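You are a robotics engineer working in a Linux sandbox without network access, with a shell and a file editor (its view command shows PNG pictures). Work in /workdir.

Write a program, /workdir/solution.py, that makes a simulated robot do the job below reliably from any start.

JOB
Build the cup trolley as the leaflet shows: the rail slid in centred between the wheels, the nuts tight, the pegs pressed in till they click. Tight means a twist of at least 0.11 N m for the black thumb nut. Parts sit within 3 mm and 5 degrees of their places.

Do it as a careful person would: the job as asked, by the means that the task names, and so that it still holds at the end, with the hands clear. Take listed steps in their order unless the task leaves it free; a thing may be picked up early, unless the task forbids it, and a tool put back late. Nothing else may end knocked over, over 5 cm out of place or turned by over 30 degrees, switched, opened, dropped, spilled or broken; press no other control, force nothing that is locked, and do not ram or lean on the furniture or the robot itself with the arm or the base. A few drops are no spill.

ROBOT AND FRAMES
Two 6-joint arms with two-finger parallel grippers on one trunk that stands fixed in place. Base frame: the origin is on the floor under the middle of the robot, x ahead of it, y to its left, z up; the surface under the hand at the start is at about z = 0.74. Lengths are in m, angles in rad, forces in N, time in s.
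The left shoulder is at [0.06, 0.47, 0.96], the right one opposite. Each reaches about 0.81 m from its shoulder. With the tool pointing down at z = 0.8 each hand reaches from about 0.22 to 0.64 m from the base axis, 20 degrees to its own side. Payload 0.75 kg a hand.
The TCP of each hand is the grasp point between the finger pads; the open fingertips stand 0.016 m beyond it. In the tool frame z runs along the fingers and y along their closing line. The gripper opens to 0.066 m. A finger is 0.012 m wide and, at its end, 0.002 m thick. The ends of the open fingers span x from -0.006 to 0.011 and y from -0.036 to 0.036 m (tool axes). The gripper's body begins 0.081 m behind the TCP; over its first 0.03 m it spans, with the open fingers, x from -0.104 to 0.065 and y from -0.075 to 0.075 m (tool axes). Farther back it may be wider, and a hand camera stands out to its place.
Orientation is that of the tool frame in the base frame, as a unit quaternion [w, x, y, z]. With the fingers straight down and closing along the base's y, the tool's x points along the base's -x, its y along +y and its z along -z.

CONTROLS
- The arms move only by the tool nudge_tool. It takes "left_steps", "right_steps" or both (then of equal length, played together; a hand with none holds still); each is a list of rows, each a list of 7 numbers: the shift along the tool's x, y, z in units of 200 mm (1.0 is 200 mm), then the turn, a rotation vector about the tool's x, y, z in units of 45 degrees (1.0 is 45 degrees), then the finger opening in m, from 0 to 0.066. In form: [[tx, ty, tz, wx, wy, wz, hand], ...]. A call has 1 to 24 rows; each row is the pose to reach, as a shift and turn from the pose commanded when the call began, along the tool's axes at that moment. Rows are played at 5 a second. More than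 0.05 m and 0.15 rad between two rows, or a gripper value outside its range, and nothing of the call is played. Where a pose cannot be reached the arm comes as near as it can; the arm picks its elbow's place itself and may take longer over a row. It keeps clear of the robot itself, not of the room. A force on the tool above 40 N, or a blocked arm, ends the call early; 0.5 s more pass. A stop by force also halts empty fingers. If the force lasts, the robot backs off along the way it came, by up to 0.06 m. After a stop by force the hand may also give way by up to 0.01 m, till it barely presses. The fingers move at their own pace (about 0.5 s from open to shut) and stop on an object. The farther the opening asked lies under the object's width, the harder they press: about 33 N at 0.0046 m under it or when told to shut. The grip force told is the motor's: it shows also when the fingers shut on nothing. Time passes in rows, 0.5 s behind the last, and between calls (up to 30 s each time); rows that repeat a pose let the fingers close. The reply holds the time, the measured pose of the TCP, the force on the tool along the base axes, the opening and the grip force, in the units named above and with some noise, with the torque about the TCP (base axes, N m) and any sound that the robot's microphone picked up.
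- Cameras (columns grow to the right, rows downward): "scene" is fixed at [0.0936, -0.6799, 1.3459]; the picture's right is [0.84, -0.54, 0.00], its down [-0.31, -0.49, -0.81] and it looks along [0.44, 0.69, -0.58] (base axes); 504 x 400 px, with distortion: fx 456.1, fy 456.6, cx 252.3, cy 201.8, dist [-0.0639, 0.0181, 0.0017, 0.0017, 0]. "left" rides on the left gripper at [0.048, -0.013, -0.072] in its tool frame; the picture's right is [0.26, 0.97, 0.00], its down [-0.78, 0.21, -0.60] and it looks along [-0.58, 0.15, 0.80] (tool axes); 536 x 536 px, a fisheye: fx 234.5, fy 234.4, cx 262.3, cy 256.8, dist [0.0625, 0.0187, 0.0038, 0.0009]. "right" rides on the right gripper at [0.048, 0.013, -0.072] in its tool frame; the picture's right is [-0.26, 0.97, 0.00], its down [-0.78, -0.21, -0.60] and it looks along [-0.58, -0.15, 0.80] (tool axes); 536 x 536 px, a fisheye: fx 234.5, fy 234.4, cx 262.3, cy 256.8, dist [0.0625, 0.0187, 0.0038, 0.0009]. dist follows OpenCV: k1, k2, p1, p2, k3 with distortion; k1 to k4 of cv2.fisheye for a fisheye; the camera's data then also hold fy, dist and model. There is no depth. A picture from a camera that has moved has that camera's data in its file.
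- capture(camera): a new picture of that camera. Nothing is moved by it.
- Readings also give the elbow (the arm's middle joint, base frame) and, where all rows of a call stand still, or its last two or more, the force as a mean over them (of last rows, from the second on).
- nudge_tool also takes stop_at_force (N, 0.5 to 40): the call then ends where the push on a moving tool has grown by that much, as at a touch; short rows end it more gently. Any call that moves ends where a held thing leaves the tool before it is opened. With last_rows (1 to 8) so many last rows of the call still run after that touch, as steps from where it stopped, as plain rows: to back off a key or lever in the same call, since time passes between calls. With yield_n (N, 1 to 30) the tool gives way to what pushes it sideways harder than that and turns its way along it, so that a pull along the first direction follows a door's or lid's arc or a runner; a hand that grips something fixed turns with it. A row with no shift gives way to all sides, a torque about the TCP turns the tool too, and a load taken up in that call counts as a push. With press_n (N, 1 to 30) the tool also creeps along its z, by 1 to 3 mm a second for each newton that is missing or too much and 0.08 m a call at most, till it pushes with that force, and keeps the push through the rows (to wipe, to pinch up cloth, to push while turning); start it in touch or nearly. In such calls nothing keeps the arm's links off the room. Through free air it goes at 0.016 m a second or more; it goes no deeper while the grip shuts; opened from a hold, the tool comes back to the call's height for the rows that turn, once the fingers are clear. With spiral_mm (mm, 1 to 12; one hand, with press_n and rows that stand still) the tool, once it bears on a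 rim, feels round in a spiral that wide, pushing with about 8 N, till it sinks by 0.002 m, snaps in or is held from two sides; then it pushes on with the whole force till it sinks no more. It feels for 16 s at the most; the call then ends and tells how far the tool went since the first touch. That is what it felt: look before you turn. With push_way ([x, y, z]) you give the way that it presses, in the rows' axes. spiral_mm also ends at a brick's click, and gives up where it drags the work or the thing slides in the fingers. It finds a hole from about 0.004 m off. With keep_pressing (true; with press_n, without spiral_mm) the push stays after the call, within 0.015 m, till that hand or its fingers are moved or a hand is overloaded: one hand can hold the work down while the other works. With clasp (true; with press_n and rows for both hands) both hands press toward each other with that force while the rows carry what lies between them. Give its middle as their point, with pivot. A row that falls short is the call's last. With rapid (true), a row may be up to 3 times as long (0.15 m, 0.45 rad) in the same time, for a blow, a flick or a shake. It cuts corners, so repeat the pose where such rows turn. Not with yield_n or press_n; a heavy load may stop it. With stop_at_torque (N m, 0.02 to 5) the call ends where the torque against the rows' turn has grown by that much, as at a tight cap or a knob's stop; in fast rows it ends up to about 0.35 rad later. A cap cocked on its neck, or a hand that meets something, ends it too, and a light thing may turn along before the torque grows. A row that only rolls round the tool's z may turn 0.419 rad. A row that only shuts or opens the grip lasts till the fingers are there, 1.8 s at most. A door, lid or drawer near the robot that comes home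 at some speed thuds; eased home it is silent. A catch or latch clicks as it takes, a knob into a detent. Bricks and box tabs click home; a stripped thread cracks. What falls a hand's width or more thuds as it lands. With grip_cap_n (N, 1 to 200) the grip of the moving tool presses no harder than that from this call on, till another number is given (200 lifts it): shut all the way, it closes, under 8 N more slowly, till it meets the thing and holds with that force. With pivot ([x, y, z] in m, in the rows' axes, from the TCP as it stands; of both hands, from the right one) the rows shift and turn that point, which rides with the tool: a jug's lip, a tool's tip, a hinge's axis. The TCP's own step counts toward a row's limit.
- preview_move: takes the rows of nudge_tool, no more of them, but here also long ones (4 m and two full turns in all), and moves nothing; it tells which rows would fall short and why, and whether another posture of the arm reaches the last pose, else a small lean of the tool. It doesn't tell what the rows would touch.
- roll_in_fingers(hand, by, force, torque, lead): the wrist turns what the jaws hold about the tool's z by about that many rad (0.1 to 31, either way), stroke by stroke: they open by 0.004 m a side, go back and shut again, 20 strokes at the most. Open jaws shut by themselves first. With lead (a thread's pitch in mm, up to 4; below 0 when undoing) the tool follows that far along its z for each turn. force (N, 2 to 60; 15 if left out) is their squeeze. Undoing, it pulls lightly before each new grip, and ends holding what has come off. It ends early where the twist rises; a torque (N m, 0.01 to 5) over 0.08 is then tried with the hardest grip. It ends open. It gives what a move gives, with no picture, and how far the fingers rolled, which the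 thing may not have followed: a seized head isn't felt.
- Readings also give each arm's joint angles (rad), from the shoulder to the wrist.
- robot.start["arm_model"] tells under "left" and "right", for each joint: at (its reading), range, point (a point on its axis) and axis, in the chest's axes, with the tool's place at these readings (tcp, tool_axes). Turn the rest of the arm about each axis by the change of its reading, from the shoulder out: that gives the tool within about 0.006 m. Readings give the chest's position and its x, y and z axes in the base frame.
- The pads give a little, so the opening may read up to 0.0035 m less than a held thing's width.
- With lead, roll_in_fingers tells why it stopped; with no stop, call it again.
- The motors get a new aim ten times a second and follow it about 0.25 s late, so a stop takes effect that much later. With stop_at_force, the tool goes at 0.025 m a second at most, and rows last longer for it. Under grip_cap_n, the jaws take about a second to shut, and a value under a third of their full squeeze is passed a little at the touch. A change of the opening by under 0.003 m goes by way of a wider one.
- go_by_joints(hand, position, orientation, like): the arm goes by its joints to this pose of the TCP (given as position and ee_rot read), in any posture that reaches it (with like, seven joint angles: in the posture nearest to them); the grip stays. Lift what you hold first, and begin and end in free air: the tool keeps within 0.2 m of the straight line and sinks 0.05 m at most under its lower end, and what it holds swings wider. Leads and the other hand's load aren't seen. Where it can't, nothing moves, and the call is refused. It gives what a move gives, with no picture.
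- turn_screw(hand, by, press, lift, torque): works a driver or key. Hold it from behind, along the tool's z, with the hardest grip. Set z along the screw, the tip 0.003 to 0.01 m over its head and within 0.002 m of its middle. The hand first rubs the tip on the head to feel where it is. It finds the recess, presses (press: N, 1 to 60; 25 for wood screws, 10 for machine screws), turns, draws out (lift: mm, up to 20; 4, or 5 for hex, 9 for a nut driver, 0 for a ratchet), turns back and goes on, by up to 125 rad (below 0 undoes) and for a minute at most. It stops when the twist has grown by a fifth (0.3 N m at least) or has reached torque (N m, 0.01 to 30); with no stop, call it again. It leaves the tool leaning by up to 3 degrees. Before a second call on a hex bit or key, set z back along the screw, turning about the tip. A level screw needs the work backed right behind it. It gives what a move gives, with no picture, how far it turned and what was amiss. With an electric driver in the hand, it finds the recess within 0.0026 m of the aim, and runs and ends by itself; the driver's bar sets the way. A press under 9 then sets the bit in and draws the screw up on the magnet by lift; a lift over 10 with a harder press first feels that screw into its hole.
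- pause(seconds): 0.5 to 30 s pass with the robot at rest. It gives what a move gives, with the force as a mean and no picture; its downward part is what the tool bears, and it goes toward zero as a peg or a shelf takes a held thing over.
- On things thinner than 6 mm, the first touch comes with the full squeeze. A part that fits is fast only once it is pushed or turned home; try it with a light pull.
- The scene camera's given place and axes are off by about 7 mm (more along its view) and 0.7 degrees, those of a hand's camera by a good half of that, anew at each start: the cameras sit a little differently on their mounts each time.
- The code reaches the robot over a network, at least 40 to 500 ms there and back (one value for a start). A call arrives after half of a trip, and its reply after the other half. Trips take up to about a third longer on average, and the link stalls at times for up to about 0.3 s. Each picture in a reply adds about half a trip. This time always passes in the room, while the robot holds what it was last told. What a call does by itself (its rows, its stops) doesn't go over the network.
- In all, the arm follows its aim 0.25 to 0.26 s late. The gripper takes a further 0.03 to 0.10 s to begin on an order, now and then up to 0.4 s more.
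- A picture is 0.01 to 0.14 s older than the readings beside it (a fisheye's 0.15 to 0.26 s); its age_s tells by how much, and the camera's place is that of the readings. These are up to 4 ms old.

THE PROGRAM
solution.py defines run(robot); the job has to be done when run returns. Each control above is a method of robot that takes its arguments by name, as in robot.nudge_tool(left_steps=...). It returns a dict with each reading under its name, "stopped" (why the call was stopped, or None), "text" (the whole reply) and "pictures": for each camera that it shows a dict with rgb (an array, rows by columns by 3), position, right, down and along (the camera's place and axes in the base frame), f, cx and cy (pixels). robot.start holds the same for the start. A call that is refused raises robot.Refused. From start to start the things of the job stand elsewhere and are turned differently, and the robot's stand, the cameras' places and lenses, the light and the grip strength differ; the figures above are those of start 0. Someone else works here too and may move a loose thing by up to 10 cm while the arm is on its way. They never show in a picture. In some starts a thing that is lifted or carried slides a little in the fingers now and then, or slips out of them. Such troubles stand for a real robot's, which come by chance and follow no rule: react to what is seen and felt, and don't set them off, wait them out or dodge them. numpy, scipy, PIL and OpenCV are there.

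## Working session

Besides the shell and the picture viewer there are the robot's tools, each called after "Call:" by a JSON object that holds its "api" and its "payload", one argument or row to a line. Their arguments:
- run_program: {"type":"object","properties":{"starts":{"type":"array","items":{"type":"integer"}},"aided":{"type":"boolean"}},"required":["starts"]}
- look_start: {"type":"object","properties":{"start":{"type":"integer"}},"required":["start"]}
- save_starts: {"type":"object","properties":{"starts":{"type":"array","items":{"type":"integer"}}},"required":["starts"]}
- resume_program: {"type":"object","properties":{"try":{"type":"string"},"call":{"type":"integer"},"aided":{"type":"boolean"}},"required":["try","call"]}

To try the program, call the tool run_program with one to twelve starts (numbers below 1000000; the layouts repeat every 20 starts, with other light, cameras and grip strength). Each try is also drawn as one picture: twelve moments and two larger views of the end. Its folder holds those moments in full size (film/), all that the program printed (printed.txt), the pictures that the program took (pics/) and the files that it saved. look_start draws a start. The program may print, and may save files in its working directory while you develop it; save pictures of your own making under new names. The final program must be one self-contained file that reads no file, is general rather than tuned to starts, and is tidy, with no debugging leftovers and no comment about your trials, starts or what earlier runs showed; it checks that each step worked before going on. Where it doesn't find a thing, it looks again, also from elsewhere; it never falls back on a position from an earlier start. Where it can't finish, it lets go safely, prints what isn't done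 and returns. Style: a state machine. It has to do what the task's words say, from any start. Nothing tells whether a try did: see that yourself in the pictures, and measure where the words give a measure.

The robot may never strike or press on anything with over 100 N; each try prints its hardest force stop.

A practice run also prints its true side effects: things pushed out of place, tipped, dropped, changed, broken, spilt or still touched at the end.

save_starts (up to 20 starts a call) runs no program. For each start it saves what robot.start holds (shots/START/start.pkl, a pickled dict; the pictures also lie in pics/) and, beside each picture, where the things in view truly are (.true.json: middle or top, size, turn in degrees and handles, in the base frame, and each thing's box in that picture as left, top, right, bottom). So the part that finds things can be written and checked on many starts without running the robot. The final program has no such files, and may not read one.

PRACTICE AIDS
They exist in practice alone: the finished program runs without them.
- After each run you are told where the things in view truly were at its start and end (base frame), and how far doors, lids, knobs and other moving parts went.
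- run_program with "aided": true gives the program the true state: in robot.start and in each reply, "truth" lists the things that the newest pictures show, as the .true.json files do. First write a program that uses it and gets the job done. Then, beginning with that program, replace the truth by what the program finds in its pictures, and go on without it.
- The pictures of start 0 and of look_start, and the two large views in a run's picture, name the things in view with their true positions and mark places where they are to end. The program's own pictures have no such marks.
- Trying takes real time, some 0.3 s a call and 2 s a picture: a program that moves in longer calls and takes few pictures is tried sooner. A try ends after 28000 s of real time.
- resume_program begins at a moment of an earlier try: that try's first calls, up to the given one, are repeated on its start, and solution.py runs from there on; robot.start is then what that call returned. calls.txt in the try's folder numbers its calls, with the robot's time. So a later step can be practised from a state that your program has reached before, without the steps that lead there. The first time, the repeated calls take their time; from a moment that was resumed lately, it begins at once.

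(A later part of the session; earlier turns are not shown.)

```bash
cd /workdir; ls -R runs/002_start0 | head -80; grep -v "^left_\(mom\|gr\|el\)\|^right_\(mom\|gr\|el\)\|chest" runs/002_start0/printed.txt | tr '\n' ' ' | sed 's/taken/\n/g' | tail -n 20 | cut -c1-900; cat runs/002_start0/calls.txt
```

```text
runs/002_start0:
calls.txt
film
film.png
pics
printed.txt
solution.py

runs/002_start0/film:
00_0s.png
01_0s.png
02_6s.png
03_6s.png
04_6s.png
05_12s.png
06_12s.png
07_16s.png
08_16s.png
09_16s.png
10_16s.png
11_16s.png

runs/002_start0/pics:
000_left.json
000_left.png
000_right.json
000_right.png
000_scene.json
000_scene.png
002_left.json
002_left.png
004_right.json
004_right.png
010_right.json
010_right.png
015_right.json
015_right.png
017_right.json
017_right.png
019_right.json
019_right.png
021_right.json
021_right.png
024_left.json
024_left.png
026_left.json
026_left.png
028_left.json
028_left.png
030_left.json
030_left.png
031_scene.json
031_scene.png
[ { "name": "black axle plate", "centre": [ 0.455, 0.02, 0.768 ], "size": [ 0.15, 0.084, 0.056 ], "yaw": -63.0, "tilt": 0, "foot_top_z": [ 0.74, 0.796 ] }, { "name": "aluminium spacer", "centre": [ 0.573, -0.302, 0.744 ], "size": [ 0.017, 0.017, 0.009 ], "yaw": 63.0, "tilt": 0, "foot_top_z": [ 0.74, 0.749 ] }, { "name": "white rail wheel", "centre": [ 0.477, -0.13, 0.748 ], "size": [ 0.036, 0.036, 0.016 ], "yaw": -95.0, "tilt": 0, "foot_top_z": [ 0.74, 0.756 ] }, { "name": "aluminium spacer", "centre": [ 0.345, -0.047, 0.744 ], "size": [ 0.017, 0.017, 0.009 ], "yaw": -141.0, "tilt": 0, "foot_top_z": [ 0.74, 0.749 ] }, { "name": "white rail wheel", "centre": [ 0.624, -0.092, 0.748 ], "size": [ 0.036, 0.036, 0.016 ], "yaw": -89.0, "tilt": 0, "foot_top_z": [ 0.74, 0.756 ] }, { "name": "aluminium spacer", "centre":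 [ 0.31, -0.085, 0.744 ], "size": [ 0.017, 0.017, 0.009 ], "yaw": -102.0, "til
 [0.45, -0.05, 0.95] clock: 2.9 left_position: [0.3508, 0.349, 0.9905] left_ee_rot: [-0.016, -0.001, 1.0, 0.007] left_wrist_force: [7.4, -3.5, 1.2] left_joint angles: [0.394, -0.094, 0.0, 1.915, 0.0, 1.356, 0.394] right_position: [0.447, -0.05, 0.9466] right_ee_rot: [0.337, 0.0, 0.941, -0.004] right_wrist_force: [0.0, 0.9, 3.4] right_joint angles: [1.018, 0.55, 0.0, 1.304, -0.695, 1.012, 1.312] 
 refused [0.58, -0.0, 0.98] it found no way there; nothing moved refused [0.62, 0.05, 0.97] it found no way there; nothing moved refused [0.62, -0.08, 0.97] it found no way there; nothing moved refused [0.6, 0.05, 0.88] it found no way there; nothing moved [0.6, -0.08, 0.88] clock: 4.8 left_position: [0.3506, 0.3492, 0.9905] left_ee_rot: [-0.016, -0.001, 1.0, 0.007] left_wrist_force: [6.6, -3.3, 0.9] left_joint angles: [0.394, -0.094, 0.0, 1.916, 0.0, 1.356, 0.394] right_position: [0.5971, -0.0809, 0.8708] right_ee_rot: [0.255, -0.002, 0.967, -0.006] right_wrist_force: [-13.7, -12.7, -1.2] right_joint angles: [0.728, 1.035, 0.0, 0.593, -0.375, 1.148, 0.813] 
 refused [0.455, 0.02, 0.9] it found no way there; nothing moved refused [0.455, 0.02, 0.83] it found no way there; nothing moved [0.477, -0.13, 0.83] clock: 6.3 left_position: [0.3505, 0.3493, 0.9905] left_ee_rot: [-0.016, -0.001, 1.0, 0.007] left_wrist_force: [6.3, -3.9, -0.3] left_joint angles: [0.394, -0.096, 0.0, 1.916, 0.0, 1.354, 0.394] right_position: [0.4714, -0.1328, 0.8024] right_ee_rot: [-0.015, 0.001, 1.0, -0.016] right_wrist_force: [10.7, 9.3, -4.0] right_joint angles: [0.688, 0.84, 0.0, 1.121, -0.005, 1.225, 0.691] 
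 [0.477, -0.13, 0.79] clock: 7.3 left_position: [0.3504, 0.3493, 0.9905] left_ee_rot: [-0.016, -0.001, 1.0, 0.007] left_wrist_force: [5.9, -2.9, 0.1] left_joint angles: [0.394, -0.096, 0.0, 1.916, 0.0, 1.354, 0.394] right_position: [0.4749, -0.1301, 0.788] right_ee_rot: [-0.003, 0.0, 1.0, -0.003] right_wrist_force: [1.1, 0.9, 3.7] right_joint angles: [0.688, 0.853, 0.0, 1.147, -0.002, 1.152, 0.688] 
 [0.345, -0.047, 0.79] clock: 8.4 left_position: [0.3503, 0.3494, 0.9905] left_ee_rot: [-0.016, -0.001, 1.0, 0.007] left_wrist_force: [7.2, -3.3, 0.2] left_joint angles: [0.394, -0.096, 0.0, 1.918, 0.0, 1.354, 0.394] right_position: [0.3414, -0.0554, 0.765] right_ee_rot: [-0.014, 0.0, 1.0, -0.022] right_wrist_force: [7.5, 11.6, -4.8] right_joint angles: [0.976, 0.806, 0.0, 1.328, 0.0, 1.059, 0.974] 
 [0.35, -0.33, 0.82] clock: 10.2 left_position: [0.3501, 0.3496, 0.9903] left_ee_rot: [-0.015, -0.001, 1.0, 0.007] left_wrist_force: [6.5, -2.8, 0.2] left_joint angles: [0.394, -0.098, 0.0, 1.918, 0.0, 1.354, 0.394] right_position: [0.345, -0.3303, 0.8093] right_ee_rot: [-0.016, 0.001, 1.0, -0.008] right_wrist_force: [6.4, 4.0, -3.9] right_joint angles: [0.456, 0.243, 0.0, 2.192, 0.0, 0.744, 0.456] 
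 [0.58, 0.231, 0.85] clock: 12.3 left_position: [0.5774, 0.2342, 0.8428] left_ee_rot: [-0.007, 0.001, 1.0, 0.004] left_wrist_force: [-16.9, 8.4, -0.9] left_joint angles: [0.428, 0.93, 0.0, 0.806, 0.0, 1.422, 0.426] right_position: [0.3447, -0.3315, 0.8094] right_ee_rot: [-0.016, 0.001, 1.0, -0.008] right_wrist_force: [5.5, 3.2, -4.2] right_joint angles: [0.452, 0.239, 0.0, 2.196, 0.0, 0.744, 0.454] 
 [0.58, 0.231, 0.8] clock: 13.3 left_position: [0.5794, 0.233, 0.7978] left_ee_rot: [-0.004, 0.001, 1.0, 0.003] left_wrist_force: [3.7, -0.6, 3.4] left_joint angles: [0.428, 0.988, 0.0, 0.846, 0.0, 1.318, 0.426] right_position: [0.3446, -0.3316, 0.8095] right_ee_rot: [-0.016, 0.002, 1.0, -0.008] right_wrist_force: [5.6, 3.2, -4.4] right_joint angles: [0.452, 0.239, 0.0, 2.196, 0.0, 0.742, 0.454] 
 [0.441, 0.263, 0.79] clock: 15.1 left_position: [0.4356, 0.268, 0.7718] left_ee_rot: [-0.02, 0.001, 1.0, 0.011] left_wrist_force: [8.8, -4.3, -4.5] left_joint angles: [0.494, 0.59, 0.0, 1.731, 0.0, 0.867, 0.49] right_position: [0.3446, -0.3317, 0.8096] right_ee_rot: [-0.016, 0.002, 1.0, -0.008] right_wrist_force: [5.2, 3.1, -3.9] right_joint angles: [0.452, 0.239, 0.0, 2.197, 0.0, 0.742, 0.454] 
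 [0.35, 0.2, 0.86] clock: 16.2 left_position: [0.35, 0.2029, 0.8443] left_ee_rot: [-0.011, 0.001, 1.0, 0.011] left_wrist_force: [6.8, -5.5, -3.1] left_joint angles: [0.745, 0.351, 0.0, 1.854, 0.0, 0.97, 0.742] right_position: [0.3446, -0.3318, 0.8097] right_ee_rot: [-0.016, 0.002, 1.0, -0.008] right_wrist_force: [4.8, 3.2, -3.6] right_joint angles: [0.452, 0.237, 0.0, 2.197, 0.0, 0.742, 0.454] 
 
1 1.3 s go_by_joints
2 1.4 s capture
3 2.9 s go_by_joints
4 3.0 s capture
5 4.8 s go_by_joints
6 4.8 s capture
7 6.3 s go_by_joints
8 6.4 s capture
9 7.3 s go_by_joints
10 7.3 s capture
11 8.4 s go_by_joints
12 8.5 s capture
13 10.2 s go_by_joints
14 10.3 s capture
15 12.3 s go_by_joints
16 12.4 s capture
17 13.3 s go_by_joints
18 13.3 s capture
19 15.1 s go_by_joints
20 15.2 s capture
21 16.2 s go_by_joints
22 16.3 s capture
23 16.4 s capture
```

View /workdir/runs/002_start0/film.png

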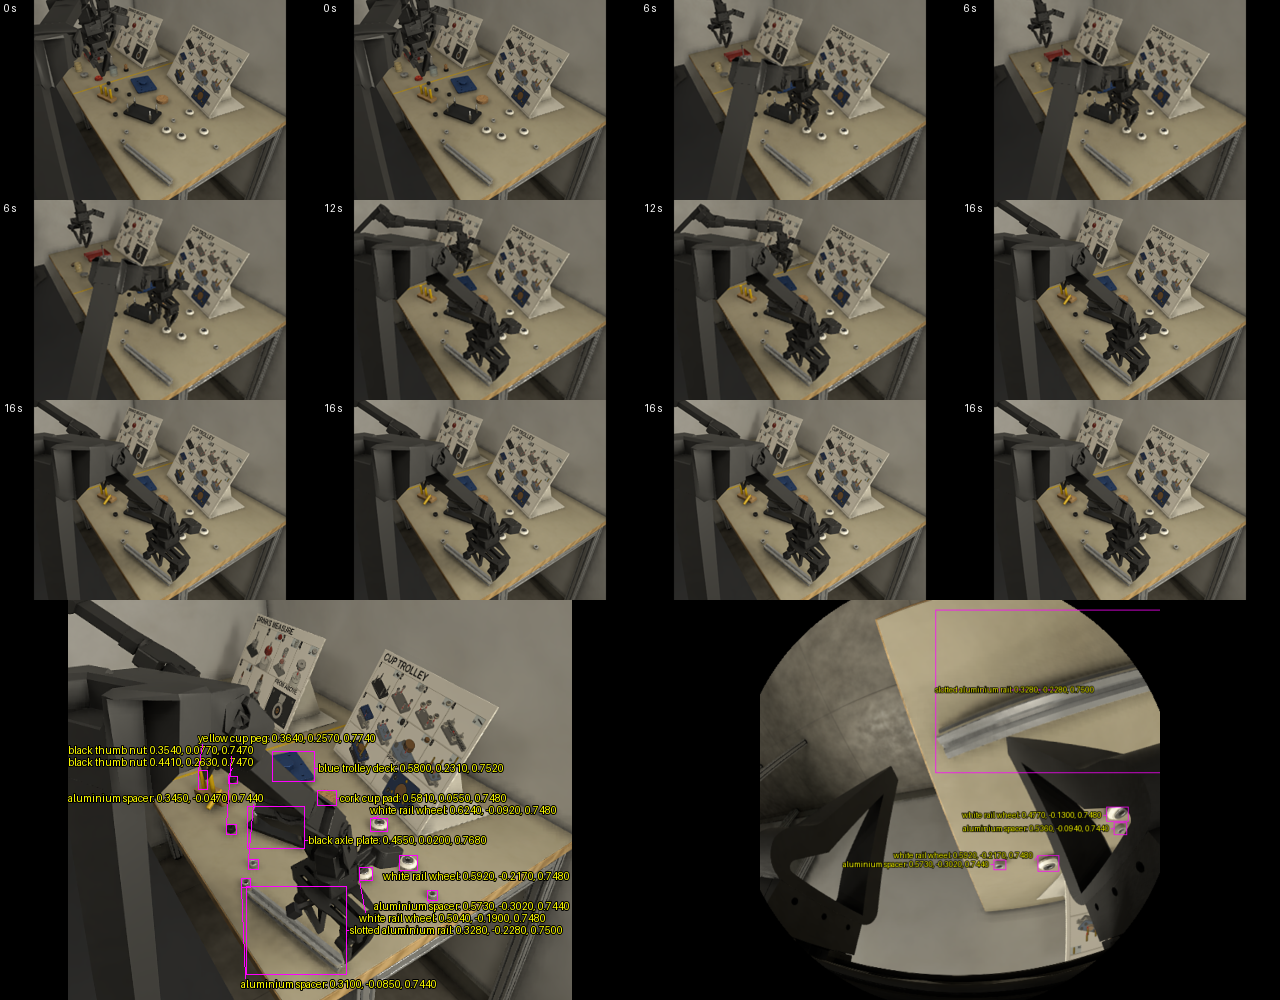

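```bash
cd /workdir; mkdir -p tools; cat > tools/mont.py <<'E'
import sys,cv2,numpy as np,os
# usage: mont.py out cols scale [rot] files...
out=sys.argv[1]; cols=int(sys.argv[2]); sc=float(sys.argv[3]); fs=sys.argv[4:]
rot=False; crop=None
while fs and (fs[0]=='rot' or fs[0].startswith('crop=')):
    if fs[0]=='rot': rot=True
    else: crop=[int(v) for v in fs[0][5:].split(',')]
    fs=fs[1:]
ims=[]
for f in fs:
    im=cv2.imread(f)
    if crop: im=im[crop[1]:crop[3],crop[0]:crop[2]]
    if rot: im=cv2.rotate(im,cv2.ROTATE_180)
    im=cv2.resize(im,None,fx=sc,fy=sc,interpolation=cv2.INTER_CUBIC if sc>=1 else cv2.INTER_AREA)
    cv2.putText(im,os.path.basename(f)[:-4],(4,16),0,0.5,(0,255,255),1)
    ims.append(im)
H=max(i.shape[0] for i in ims);W=max(i.shape[1] for i in ims)
rows=(len(ims)+cols-1)//cols
M=np.zeros((rows*H,cols*W,3),np.uint8)
for k,i in enumerate(ims): M[k//cols*H:k//cols*H+i.shape[0],k%cols*W:k%cols*W+i.shape[1]]=i
cv2.imwrite(out,M)
E
P=runs/002_start0/pics; python3 tools/mont.py v/a.png 1 2.5 rot $P/010_right.png;  python3 tools/mont.py v/b.png 3 1 $P/004_right.png $P/015_right.png $P/017_right.png $P/019_right.png $P/021_right.png $P/024_left.png $P/026_left.png $P/028_left.png $P/030_left.png
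```

```text
(no output)
```

View /workdir/v/a.png

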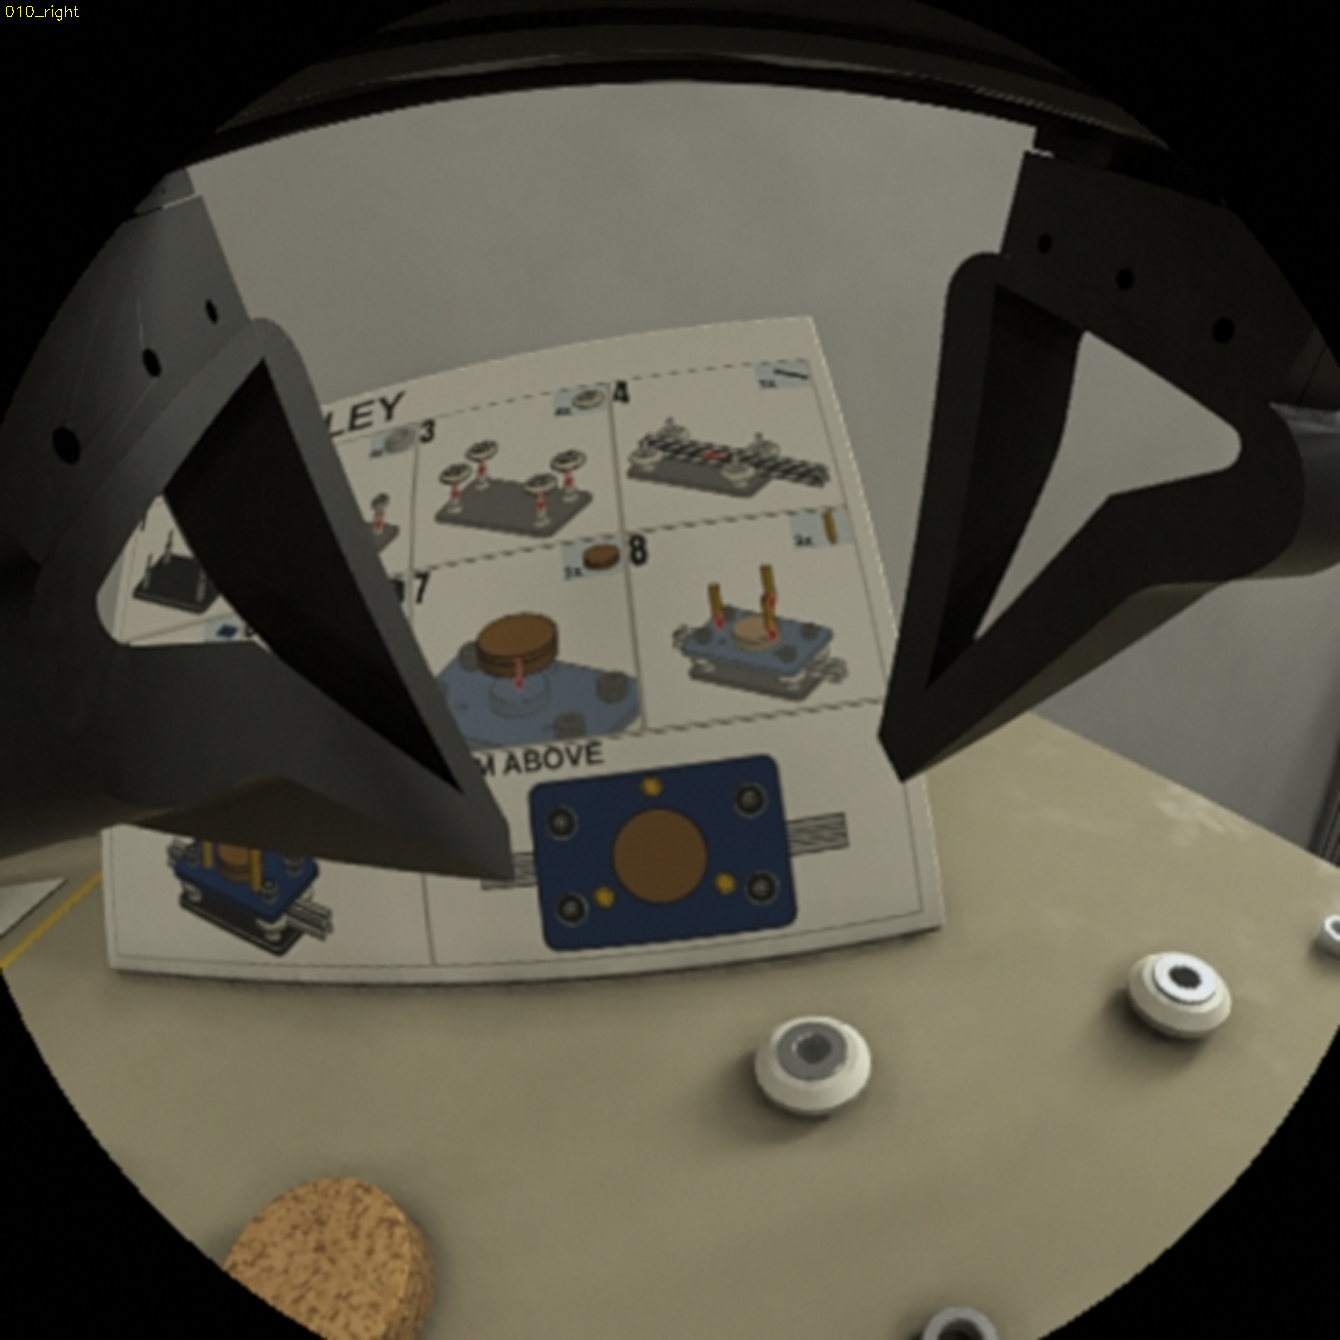

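View /workdir/v/b.png

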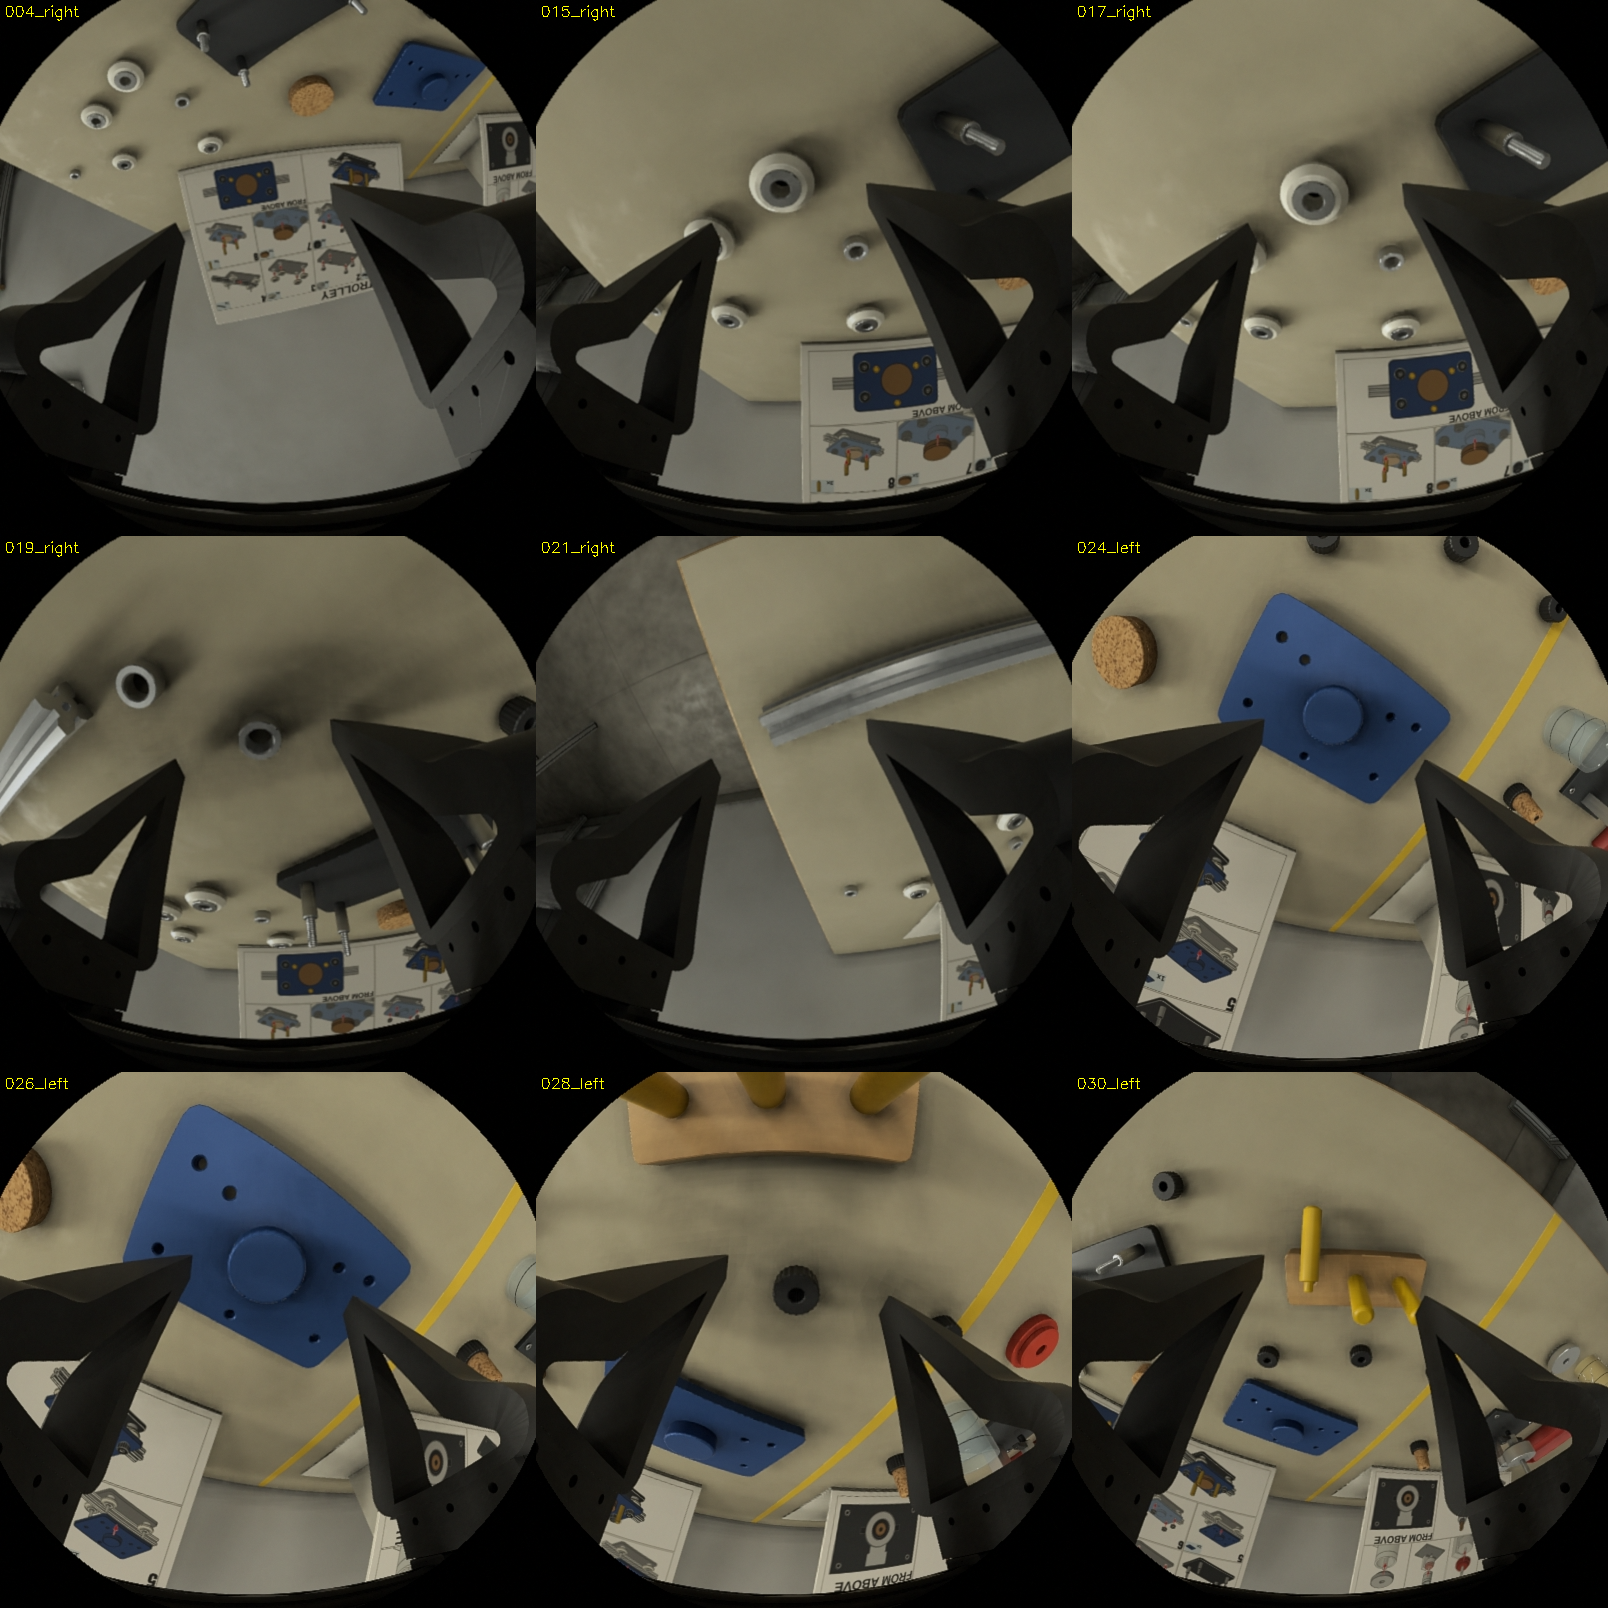

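```bash
cd /workdir
cat > solution.py <<'E'
import numpy as np, json, pickle, time, os
from scipy.spatial.transform import Rotation as Rot

def quat(R):
    x,y,z,w=Rot.from_matrix(R).as_quat(); return [w,x,y,z]
def mat(q):
    return Rot.from_quat([q[1],q[2],q[3],q[0]]).as_matrix()
DOWN=np.diag([-1.,1,-1])
def run(robot):
    print(os.getcwd())
    t=time.time()
    r=robot.nudge_tool(right_steps=[[0,0,0.1,0,0,0,0.066]])
    print(time.time()-t, r['text'], list(r.keys()), list(r['pictures'].keys()))
    t=time.time()
    r=robot.nudge_tool(right_steps=[[0,0,0.1,0,0,0,0.066]])
    print(time.time()-t)
    t=time.time()
    r=robot.capture(camera='right')
    print(time.time()-t, list(r.keys()))
    t=time.time()
    r=robot.pause(seconds=5)
    print(time.time()-t, r['text'])
    t=time.time()
    r=robot.preview_move(right_steps=[[-2,0,0.1,0,0,0,0.066]])
    print(time.time()-t, r)
    t=time.time()
    r=robot.nudge_tool(right_steps=[[0,0,0.01*i,0,0,0,0.066] for i in range(24)])
    print(time.time()-t, r['clock'])
    t=time.time()
    r=robot.nudge_tool(right_steps=[[0,0,0,0,0,0,0.066]],left_steps=[[0,0,0,0,0,0,0.066]])
    print(time.time()-t, r['text'], list(r['pictures'].keys()))
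E
```

```text
(no output)
```

Call:
{"api": "run_program", "payload": {
  "starts": [0]
}}

```text
start 0: the program ran to its end; ended at 13 s after 7 calls; force stops 0; side effects: none; picture: runs/003_start0/film.png
truly, at the start (base frame, m): black axle plate middle [0.455, 0.02, 0.768], turned -63.0 degrees; aluminium spacer middle [0.573, -0.302, 0.744], turned 63.0 degrees; white rail wheel middle [0.477, -0.13, 0.748], turned -95.0 degrees; aluminium spacer middle [0.345, -0.047, 0.744], turned -141.0 degrees; white rail wheel middle [0.624, -0.092, 0.748], turned -89.0 degrees; aluminium spacer middle [0.31, -0.085, 0.744], turned -102.0 degrees; white rail wheel middle [0.592, -0.217, 0.748], turned -59.0 degrees; aluminium spacer middle [0.536, -0.094, 0.744], turned -109.0 degrees; white rail wheel middle [0.504, -0.19, 0.748], turned -113.0 degrees; slotted aluminium rail middle [0.328, -0.228, 0.75], turned -78.0 degrees; blue trolley deck middle [0.58, 0.231, 0.752], turned -102.0 degrees; cork cup pad middle [0.581, 0.055, 0.748], turned 52.0 degrees; black thumb nut middle [0.435, 0.347, 0.747], turned -118.0 degrees; black thumb nut middle [0.441, 0.263, 0.747], turned 164.0 degrees; black thumb nut middle [0.474, 0.184, 0.747], turned -32.0 degrees; black thumb nut middle [0.354, 0.077, 0.747], turned -83.0 degrees
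truly, at the end (base frame, m): black axle plate middle [0.455, 0.02, 0.768], turned -63.0 degrees; aluminium spacer middle [0.573, -0.302, 0.744], turned 63.0 degrees; white rail wheel middle [0.477, -0.13, 0.748], turned -95.0 degrees; aluminium spacer middle [0.345, -0.047, 0.744], turned -141.0 degrees; white rail wheel middle [0.624, -0.092, 0.748], turned -89.0 degrees; aluminium spacer middle [0.31, -0.085, 0.744], turned -102.0 degrees; white rail wheel middle [0.592, -0.217, 0.748], turned -59.0 degrees; aluminium spacer middle [0.536, -0.094, 0.744], turned -109.0 degrees; white rail wheel middle [0.504, -0.19, 0.748], turned -113.0 degrees; slotted aluminium rail middle [0.328, -0.228, 0.75], turned -78.0 degrees; blue trolley deck middle [0.58, 0.231, 0.752], turned -102.0 degrees; cork cup pad middle [0.581, 0.055, 0.748], turned 52.0 degrees; black thumb nut middle [0.435, 0.347, 0.747], turned -118.0 degrees; black thumb nut middle [0.441, 0.263, 0.747], turned 164.0 degrees; black thumb nut middle [0.474, 0.184, 0.747], turned -32.0 degrees; black thumb nut middle [0.354, 0.077, 0.747], turned -83.0 degrees
int angles', 'left_elbow', 'right_position', 'right_ee_rot', 'right_wrist_force', 'right_moment', 'right_grip_width', 'right_grasp_force', 'right_joint angles', 'right_elbow', "right joints allow a turn about the tool's z of", 'chest position', 'chest axes', 'pictures'] []
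0.6242208480834961
1.629744291305542 ['stopped', 'text', 'taken', 'pictures']
3.4509754180908203 clock: 7.2
left_position: [0.4126, 0.2303, 1.0133]
left_ee_rot: [-0.004, 0.001, 1.0, 0.003]
left_wrist_force: [-1.5, 1.2, -1.8]
left_mean force: [-2.36, 1.65, -1.41]
left_moment: [-0.11, -0.12, 0.01]
left_grip_width: 0.0661
left_grasp_force: 0.0
left_joint angles: [0.597, 0.241, 0.0, 1.41, -0.002, 1.503, 0.595]
left_elbow: [0.1688, 0.3964, 1.2357]
right_position: [0.2728, -0.0957, 1.0225]
right_ee_rot: [-0.003, -0.001, 1.0, -0.005]
right_wrist_force: [2.2, 3.3, 0.6]
right_mean force: [2.42, 3.96, 2.57]
right_moment: [-0.13, 0.13, 0.02]
right_grip_width: 0.066
right_grasp_force: 0.1
right_joint angles: [1.052, 0.257, 0.0, 1.358, 0.002, 1.541, 1.051]
right_elbow: [0.1246, -0.3567, 1.2365]
chest position: [-0.0001, -0.0, 0.96]
chest axes: [[1.0, 0.0, 0.0], [0.0, 1.0, 0.0], [0.0, 0.0, 1.0]]
0.8409674167633057 {'stopped': None, 'text': 'right hand would fall short: row 1 (row 1: the arm is stretched; short by 0.211 m and 0.0 rad; no clear posture reaches the last pose from here)', 'right hand would fall short': 'row 1 (row 1: the arm is stretched; short by 0.211 m and 0.0 rad; no clear posture reaches the last pose from here)', 'pictures': {}}
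3.793328285217285 12.7
1.2016446590423584 clock: 13.4
left_position: [0.4127, 0.2303, 1.0134]
left_ee_rot: [-0.004, 0.001, 1.0, 0.003]
left_wrist_force: [-1.3, 1.0, 0.0]
left_mean force: [-0.99, 1.0, -0.64]
left_moment: [-0.08, -0.05, -0.02]
left_grip_width: 0.0661
left_grasp_force: 0.1
left_joint angles: [0.597, 0.241, 0.0, 1.408, -0.002, 1.503, 0.595]
left_elbow: [0.1688, 0.3964, 1.2357]
right_position: [0.2723, -0.0961, 0.9838]
right_ee_rot: [0.001, -0.001, 1.0, 0.002]
right_wrist_force: [0.3, -0.1, 2.5]
right_mean force: [0.33, 0.69, 3.38]
right_moment: [-0.19, 0.12, -0.01]
right_grip_width: 0.066
right_grasp_force: 0.1
right_joint angles: [1.054, 0.257, 0.0, 1.487, 0.002, 1.395, 1.051]
right_elbow: [0.1246, -0.3567, 1.2365]
left joints allow a turn about the tool's z of: [3.665, -2.443]
right joints allow a turn about the tool's z of: [1.92, -4.014]
chest position: [-0.0001, -0.0, 0.96]
chest axes: [[1.0, 0.0, 0.0], [0.0, 1.0, 0.0], [0.0, 0.0, 1.0]] []
```

```bash
cd /workdir; cat runs/003*/printed.txt | grep -v "^left\|^chest"; ls runs/003*/pics
```

```text
/workdir/runs/003_start0
0.7114293575286865 clock: 0.8
right_position: [0.2732, -0.0955, 1.043]
right_ee_rot: [-0.003, 0.0, 1.0, -0.005]
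right_wrist_force: [2.5, 4.5, 2.8]
right_moment: [-0.2, 0.1, 0.04]
right_grip_width: 0.066
right_grasp_force: 0.0
right_joint angles: [1.052, 0.257, 0.0, 1.288, 0.002, 1.609, 1.051]
right_elbow: [0.1246, -0.3567, 1.2365]
right joints allow a turn about the tool's z of: [1.92, -4.014]
0.6242208480834961
1.629744291305542 ['stopped', 'text', 'taken', 'pictures']
3.4509754180908203 clock: 7.2
right_position: [0.2728, -0.0957, 1.0225]
right_ee_rot: [-0.003, -0.001, 1.0, -0.005]
right_wrist_force: [2.2, 3.3, 0.6]
right_mean force: [2.42, 3.96, 2.57]
right_moment: [-0.13, 0.13, 0.02]
right_grip_width: 0.066
right_grasp_force: 0.1
right_joint angles: [1.052, 0.257, 0.0, 1.358, 0.002, 1.541, 1.051]
right_elbow: [0.1246, -0.3567, 1.2365]
0.8409674167633057 {'stopped': None, 'text': 'right hand would fall short: row 1 (row 1: the arm is stretched; short by 0.211 m and 0.0 rad; no clear posture reaches the last pose from here)', 'right hand would fall short': 'row 1 (row 1: the arm is stretched; short by 0.211 m and 0.0 rad; no clear posture reaches the last pose from here)', 'pictures': {}}
3.793328285217285 12.7
1.2016446590423584 clock: 13.4
right_position: [0.2723, -0.0961, 0.9838]
right_ee_rot: [0.001, -0.001, 1.0, 0.002]
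right_wrist_force: [0.3, -0.1, 2.5]
right_mean force: [0.33, 0.69, 3.38]
right_moment: [-0.19, 0.12, -0.01]
right_grip_width: 0.066
right_grasp_force: 0.1
right_joint angles: [1.054, 0.257, 0.0, 1.487, 0.002, 1.395, 1.051]
right_elbow: [0.1246, -0.3567, 1.2365]
right joints allow a turn about the tool's z of: [1.92, -4.014]
000_left.json
000_left.png
000_right.json
000_right.png
000_scene.json
000_scene.png
003_right.json
003_right.png
```

```bash
cd /workdir; cat > lib.py <<'E'
import numpy as np, pickle, time, cv2
from scipy.spatial.transform import Rotation as Rot
def quat(R):
    x,y,z,w=Rot.from_matrix(R).as_quat(); return [w,x,y,z]
def mat(q):
    return Rot.from_quat([q[1],q[2],q[3],q[0]]).as_matrix()
def Ry(a): c,s=np.cos(a),np.sin(a); return np.array([[c,0,s],[0,1,0],[-s,0,c]])
def Rz(a): c,s=np.cos(a),np.sin(a); return np.array([[c,-s,0],[s,c,0],[0,0,1]])
def Rx(a): c,s=np.cos(a),np.sin(a); return np.array([[1,0,0],[0,c,-s],[0,s,c]])
def rv(R): return Rot.from_matrix(R).as_rotvec()
def ex(v): return Rot.from_rotvec(v).as_matrix()
DOWN=np.diag([-1.,1,-1])
SIDE={'left':1,'right':-1}
U=np.array([0.05955,0,0.3]); L1=np.linalg.norm(U); A1=np.arctan2(U[0],U[2]); L2=0.3; L3=0.1998
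def base(h): return np.array([0.06,0.47*SIDE[h],0.96])
def fk(h,t):
    Z=Rz(t[0]); F=Z@Ry(t[1]+t[2]); R=F@Rz(t[3])@Ry(t[4])@Rz(t[5])
    return base(h)+Z@Ry(t[1])@U+F[:,2]*L2+R[:,2]*L3,R
def ik(h,p,R):
    w=np.asarray(p)-R[:,2]*L3-base(h); psi=np.arctan2(w[1],w[0]); d=np.linalg.norm(w)
    c=(d*d-L1*L1-L2*L2)/(2*L1*L2)
    if abs(c)>1: return None
    e=np.arccos(c); a=np.arctan2(np.hypot(w[0],w[1]),w[2])-np.arctan2(L2*np.sin(e),L1+L2*np.cos(e))
    t1=a-A1; t2=e+A1
    M=(Rz(psi)@Ry(t1+t2)).T@R
    return np.array([psi,t1,t2,np.arctan2(M[1,2],M[0,2]),np.arccos(np.clip(M[2,2],-1,1)),np.arctan2(M[2,1],-M[2,0])])
def jread(h,r):
    q=np.array(r[h+'_joint angles']); s=-SIDE[h]
    return np.array([s*q[0],q[1],q[3],s*q[4],q[5],s*q[6]])
def ori(yaw=0,pitch=0):
    return Rz(np.radians(yaw))@Ry(-np.radians(pitch))@DOWN
def row(p0,R0,p,R,g):
    return [float(v) for v in np.r_[R0.T@(np.asarray(p)-p0)/0.2, rv(R0.T@R)/(np.pi/4), g]]
class Dev:
    def __init__(s,robot):
        s.robot=robot; s.r=robot.start; s.log=[]
        s.cmd={h:(np.array(s.r[h+'_position']),mat(s.r[h+'_ee_rot'])) for h in SIDE}; s.g={h:0.066 for h in SIDE}
    def rec(s,kind,r,**k):
        s.r=r if 'clock' in r else s.r
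        s.log.append(dict(kind=kind,r={a:b for a,b in r.items() if a!='pictures'},cmd=dict(s.cmd),**k))
    def joints(s,h,p,R):
        r=s.robot.go_by_joints(hand=h,position=[float(v) for v in p],orientation=quat(R)); s.cmd[h]=(np.array(p,float),R); s.rec('joints',r); return r
    def play(s,paths,**kw):
        n=max(len(v) for v in paths.values()); r=None
        for k in range(0,n,24):
            a={}
            for h,P in paths.items():
                P=(P+[P[-1]]*n)[k:min(n,k+24)]
                a[h+'_steps']=[row(*s.cmd[h],p,R,s.g[h]) for p,R in P]; s.cmd[h]=(np.array(P[-1][0],float),P[-1][1])
            r=s.robot.nudge_tool(**a,**kw); s.rec('nudge',r,n=n,kw=kw)
            if r['stopped']: print('STOP',r['stopped']); break
        return r
    def line(s,h,p,R=None,step=0.03,hold=0):
        p0,R0=s.cmd[h]; R=R0 if R is None else R; p=np.array(p,float); w=rv(R0.T@R)
        n=int(max(1,np.ceil(np.linalg.norm(p-p0)/step),np.ceil(np.linalg.norm(w)/0.13)))
        return [(p0+(p-p0)*k/n,R0@ex(w*k/n)) for k in range(1,n+1)]+[(p,R)]*hold
    def go(s,h,p,R=None,step=0.03,hold=0,**kw): return s.play({h:s.line(h,p,R,step,hold)},**kw)
    def grip(s,h,g,**kw):
        s.g[h]=g; return s.play({h:[s.cmd[h]]*2},**kw)
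    def cap(s,c,tag=''):
        r=s.robot.capture(camera=c); s.log.append(dict(kind='cap',cam=c,tag=tag,pic=r['pictures'][c],last=s.r if s.r is not s.robot.start else None,truth=r.get('truth'),cmd=dict(s.cmd))); return r['pictures'][c]
    def pose(s,h): return np.array(s.r[h+'_position']),mat(s.r[h+'_ee_rot'])
    def servo(s,h,p,R,n=2,step=0.03):
        s.go(h,p,R,step,hold=1)
        for i in range(n):
            a,A=s.pose(h); c,C=s.cmd[h]
            s.go(h,c+np.array(p)-a,R@A.T@C,0.01,hold=1)
    def save(s): pickle.dump(s.log,open('log.pkl','wb'))
E
python3 - <<'E'
import sys; sys.path.insert(0,'/workdir')
from lib import *
for s in range(0,20,3):
    st=pickle.load(open(f'/workdir/shots/{s}/start.pkl','rb'))
    for h in SIDE:
        m=st['arm_model'][h]; t=jread(h,{h+'_joint angles':m['at']}); p,R=fk(h,t)
        print(h,np.round((p-[0,0,0.96]-m['tcp'])*1000,2),np.round(rv(R.T@np.array(m['tool_axes']).T),4),np.round(ik(h,st[h+'_position'],mat(st[h+'_ee_rot']))-t,4))
E
cat > solution.py <<'E'
import sys; sys.path.insert(0,'/workdir')
from lib import *
def run(robot):
    d=Dev(robot); rng=np.random.default_rng(0)
    P={'right':np.array([0.38,-0.18,0.90]),'left':np.array([0.42,0.14,0.92])}
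    for h in SIDE: d.joints(h,d.pose(h)[0],DOWN)
    d.play({h:d.line(h,P[h],DOWN) for h in SIDE})
    T0={h:ik(h,P[h],DOWN) for h in SIDE}
    sg=np.array([1,-1,1,1,1,1])
    # slow triangular sweep of all joints
    seq=list(np.arange(0.005,0.051,0.005))+list(np.arange(0.045,-0.051,-0.005))+list(np.arange(-0.045,0.001,0.005))
    for a in seq:
        d.play({h:[fk(h,T0[h]+sg*a)] for h in SIDE})
    for k in range(4): d.rec('pause',robot.pause(seconds=0.5*2**k))
    for a in [0.04,0.04,0.04,0.042,0.044,0.046,0.046,0.0,0.0,0.0,-0.002,-0.004,-0.006,-0.006]:
        d.play({h:[fk(h,T0[h]+sg*a)] for h in SIDE})
    for k in range(4): d.rec('pause',robot.pause(seconds=0.5*2**k))
    d.save()
E
```

```text
left [-0.11  0.08 -0.11] [ 0.     -0.0009 -0.0008] [ 0.0003 -0.0012  0.0017 -0.0006 -0.0022  0.    ]
right [-0.03  0.   -0.03] [-0.     -0.0009  0.0007] [ 0.0002 -0.0011  0.0018 -0.0008 -0.0018  0.0012]
left [-0.13 -0.05 -0.1 ] [ 0.     -0.0009 -0.0009] [ 0.0001 -0.0012  0.0017 -0.0001 -0.0021  0.0002]
right [-0.07 -0.03 -0.13] [-0.0001 -0.0009  0.0009] [-0.0004 -0.0001  0.0007  0.0012 -0.0018  0.0003]
left [-0.05 -0.01 -0.04] [-0.0001 -0.0007 -0.0008] [ 0.0002 -0.0003  0.0003  0.0009 -0.0006 -0.001 ]
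right [-0.01 -0.07 -0.03] [ 0.0001 -0.0008  0.0007] [ 0.0009 -0.0013  0.0011 -0.0014 -0.002   0.002 ]
left [-0.04 -0.02 -0.02] [ 0.     -0.0008 -0.0008] [ 0.0012 -0.0008  0.0015 -0.0013 -0.0015  0.0004]
right [-0.14  0.07 -0.02] [ 0.0001 -0.0008  0.001 ] [-0.0004  0.0008 -0.0016  0.0001  0.0012  0.0004]
left [-0.08 -0.04 -0.12] [ 0.     -0.0009 -0.0008] [ 0.0004 -0.0006  0.0004 -0.0005 -0.     -0.0003]
right [-0.13  0.07 -0.09] [ 0.0001 -0.0007  0.0009] [ 0.0003 -0.0001  0.0002 -0.001  -0.0011  0.0001]
left [-0.06  0.02 -0.11] [ 0.0001 -0.0008 -0.0007] [-0.0009 -0.0005  0.0004  0.0015 -0.0008 -0.001 ]
right [-0.07  0.08 -0.1 ] [ 0.0001 -0.0008  0.0009] [ 0.0006 -0.0015  0.0021 -0.0014 -0.0021  0.0013]
left [-0.04 -0.02 -0.03] [ 0.0001 -0.0007 -0.0009] [-0.001  -0.0001  0.0001  0.0025 -0.0002 -0.0017]
right [-0.09 -0.08 -0.14] [-0.0002 -0.0009  0.0009] [ 0.0004 -0.0015  0.0017 -0.0006 -0.0026  0.0008]
```

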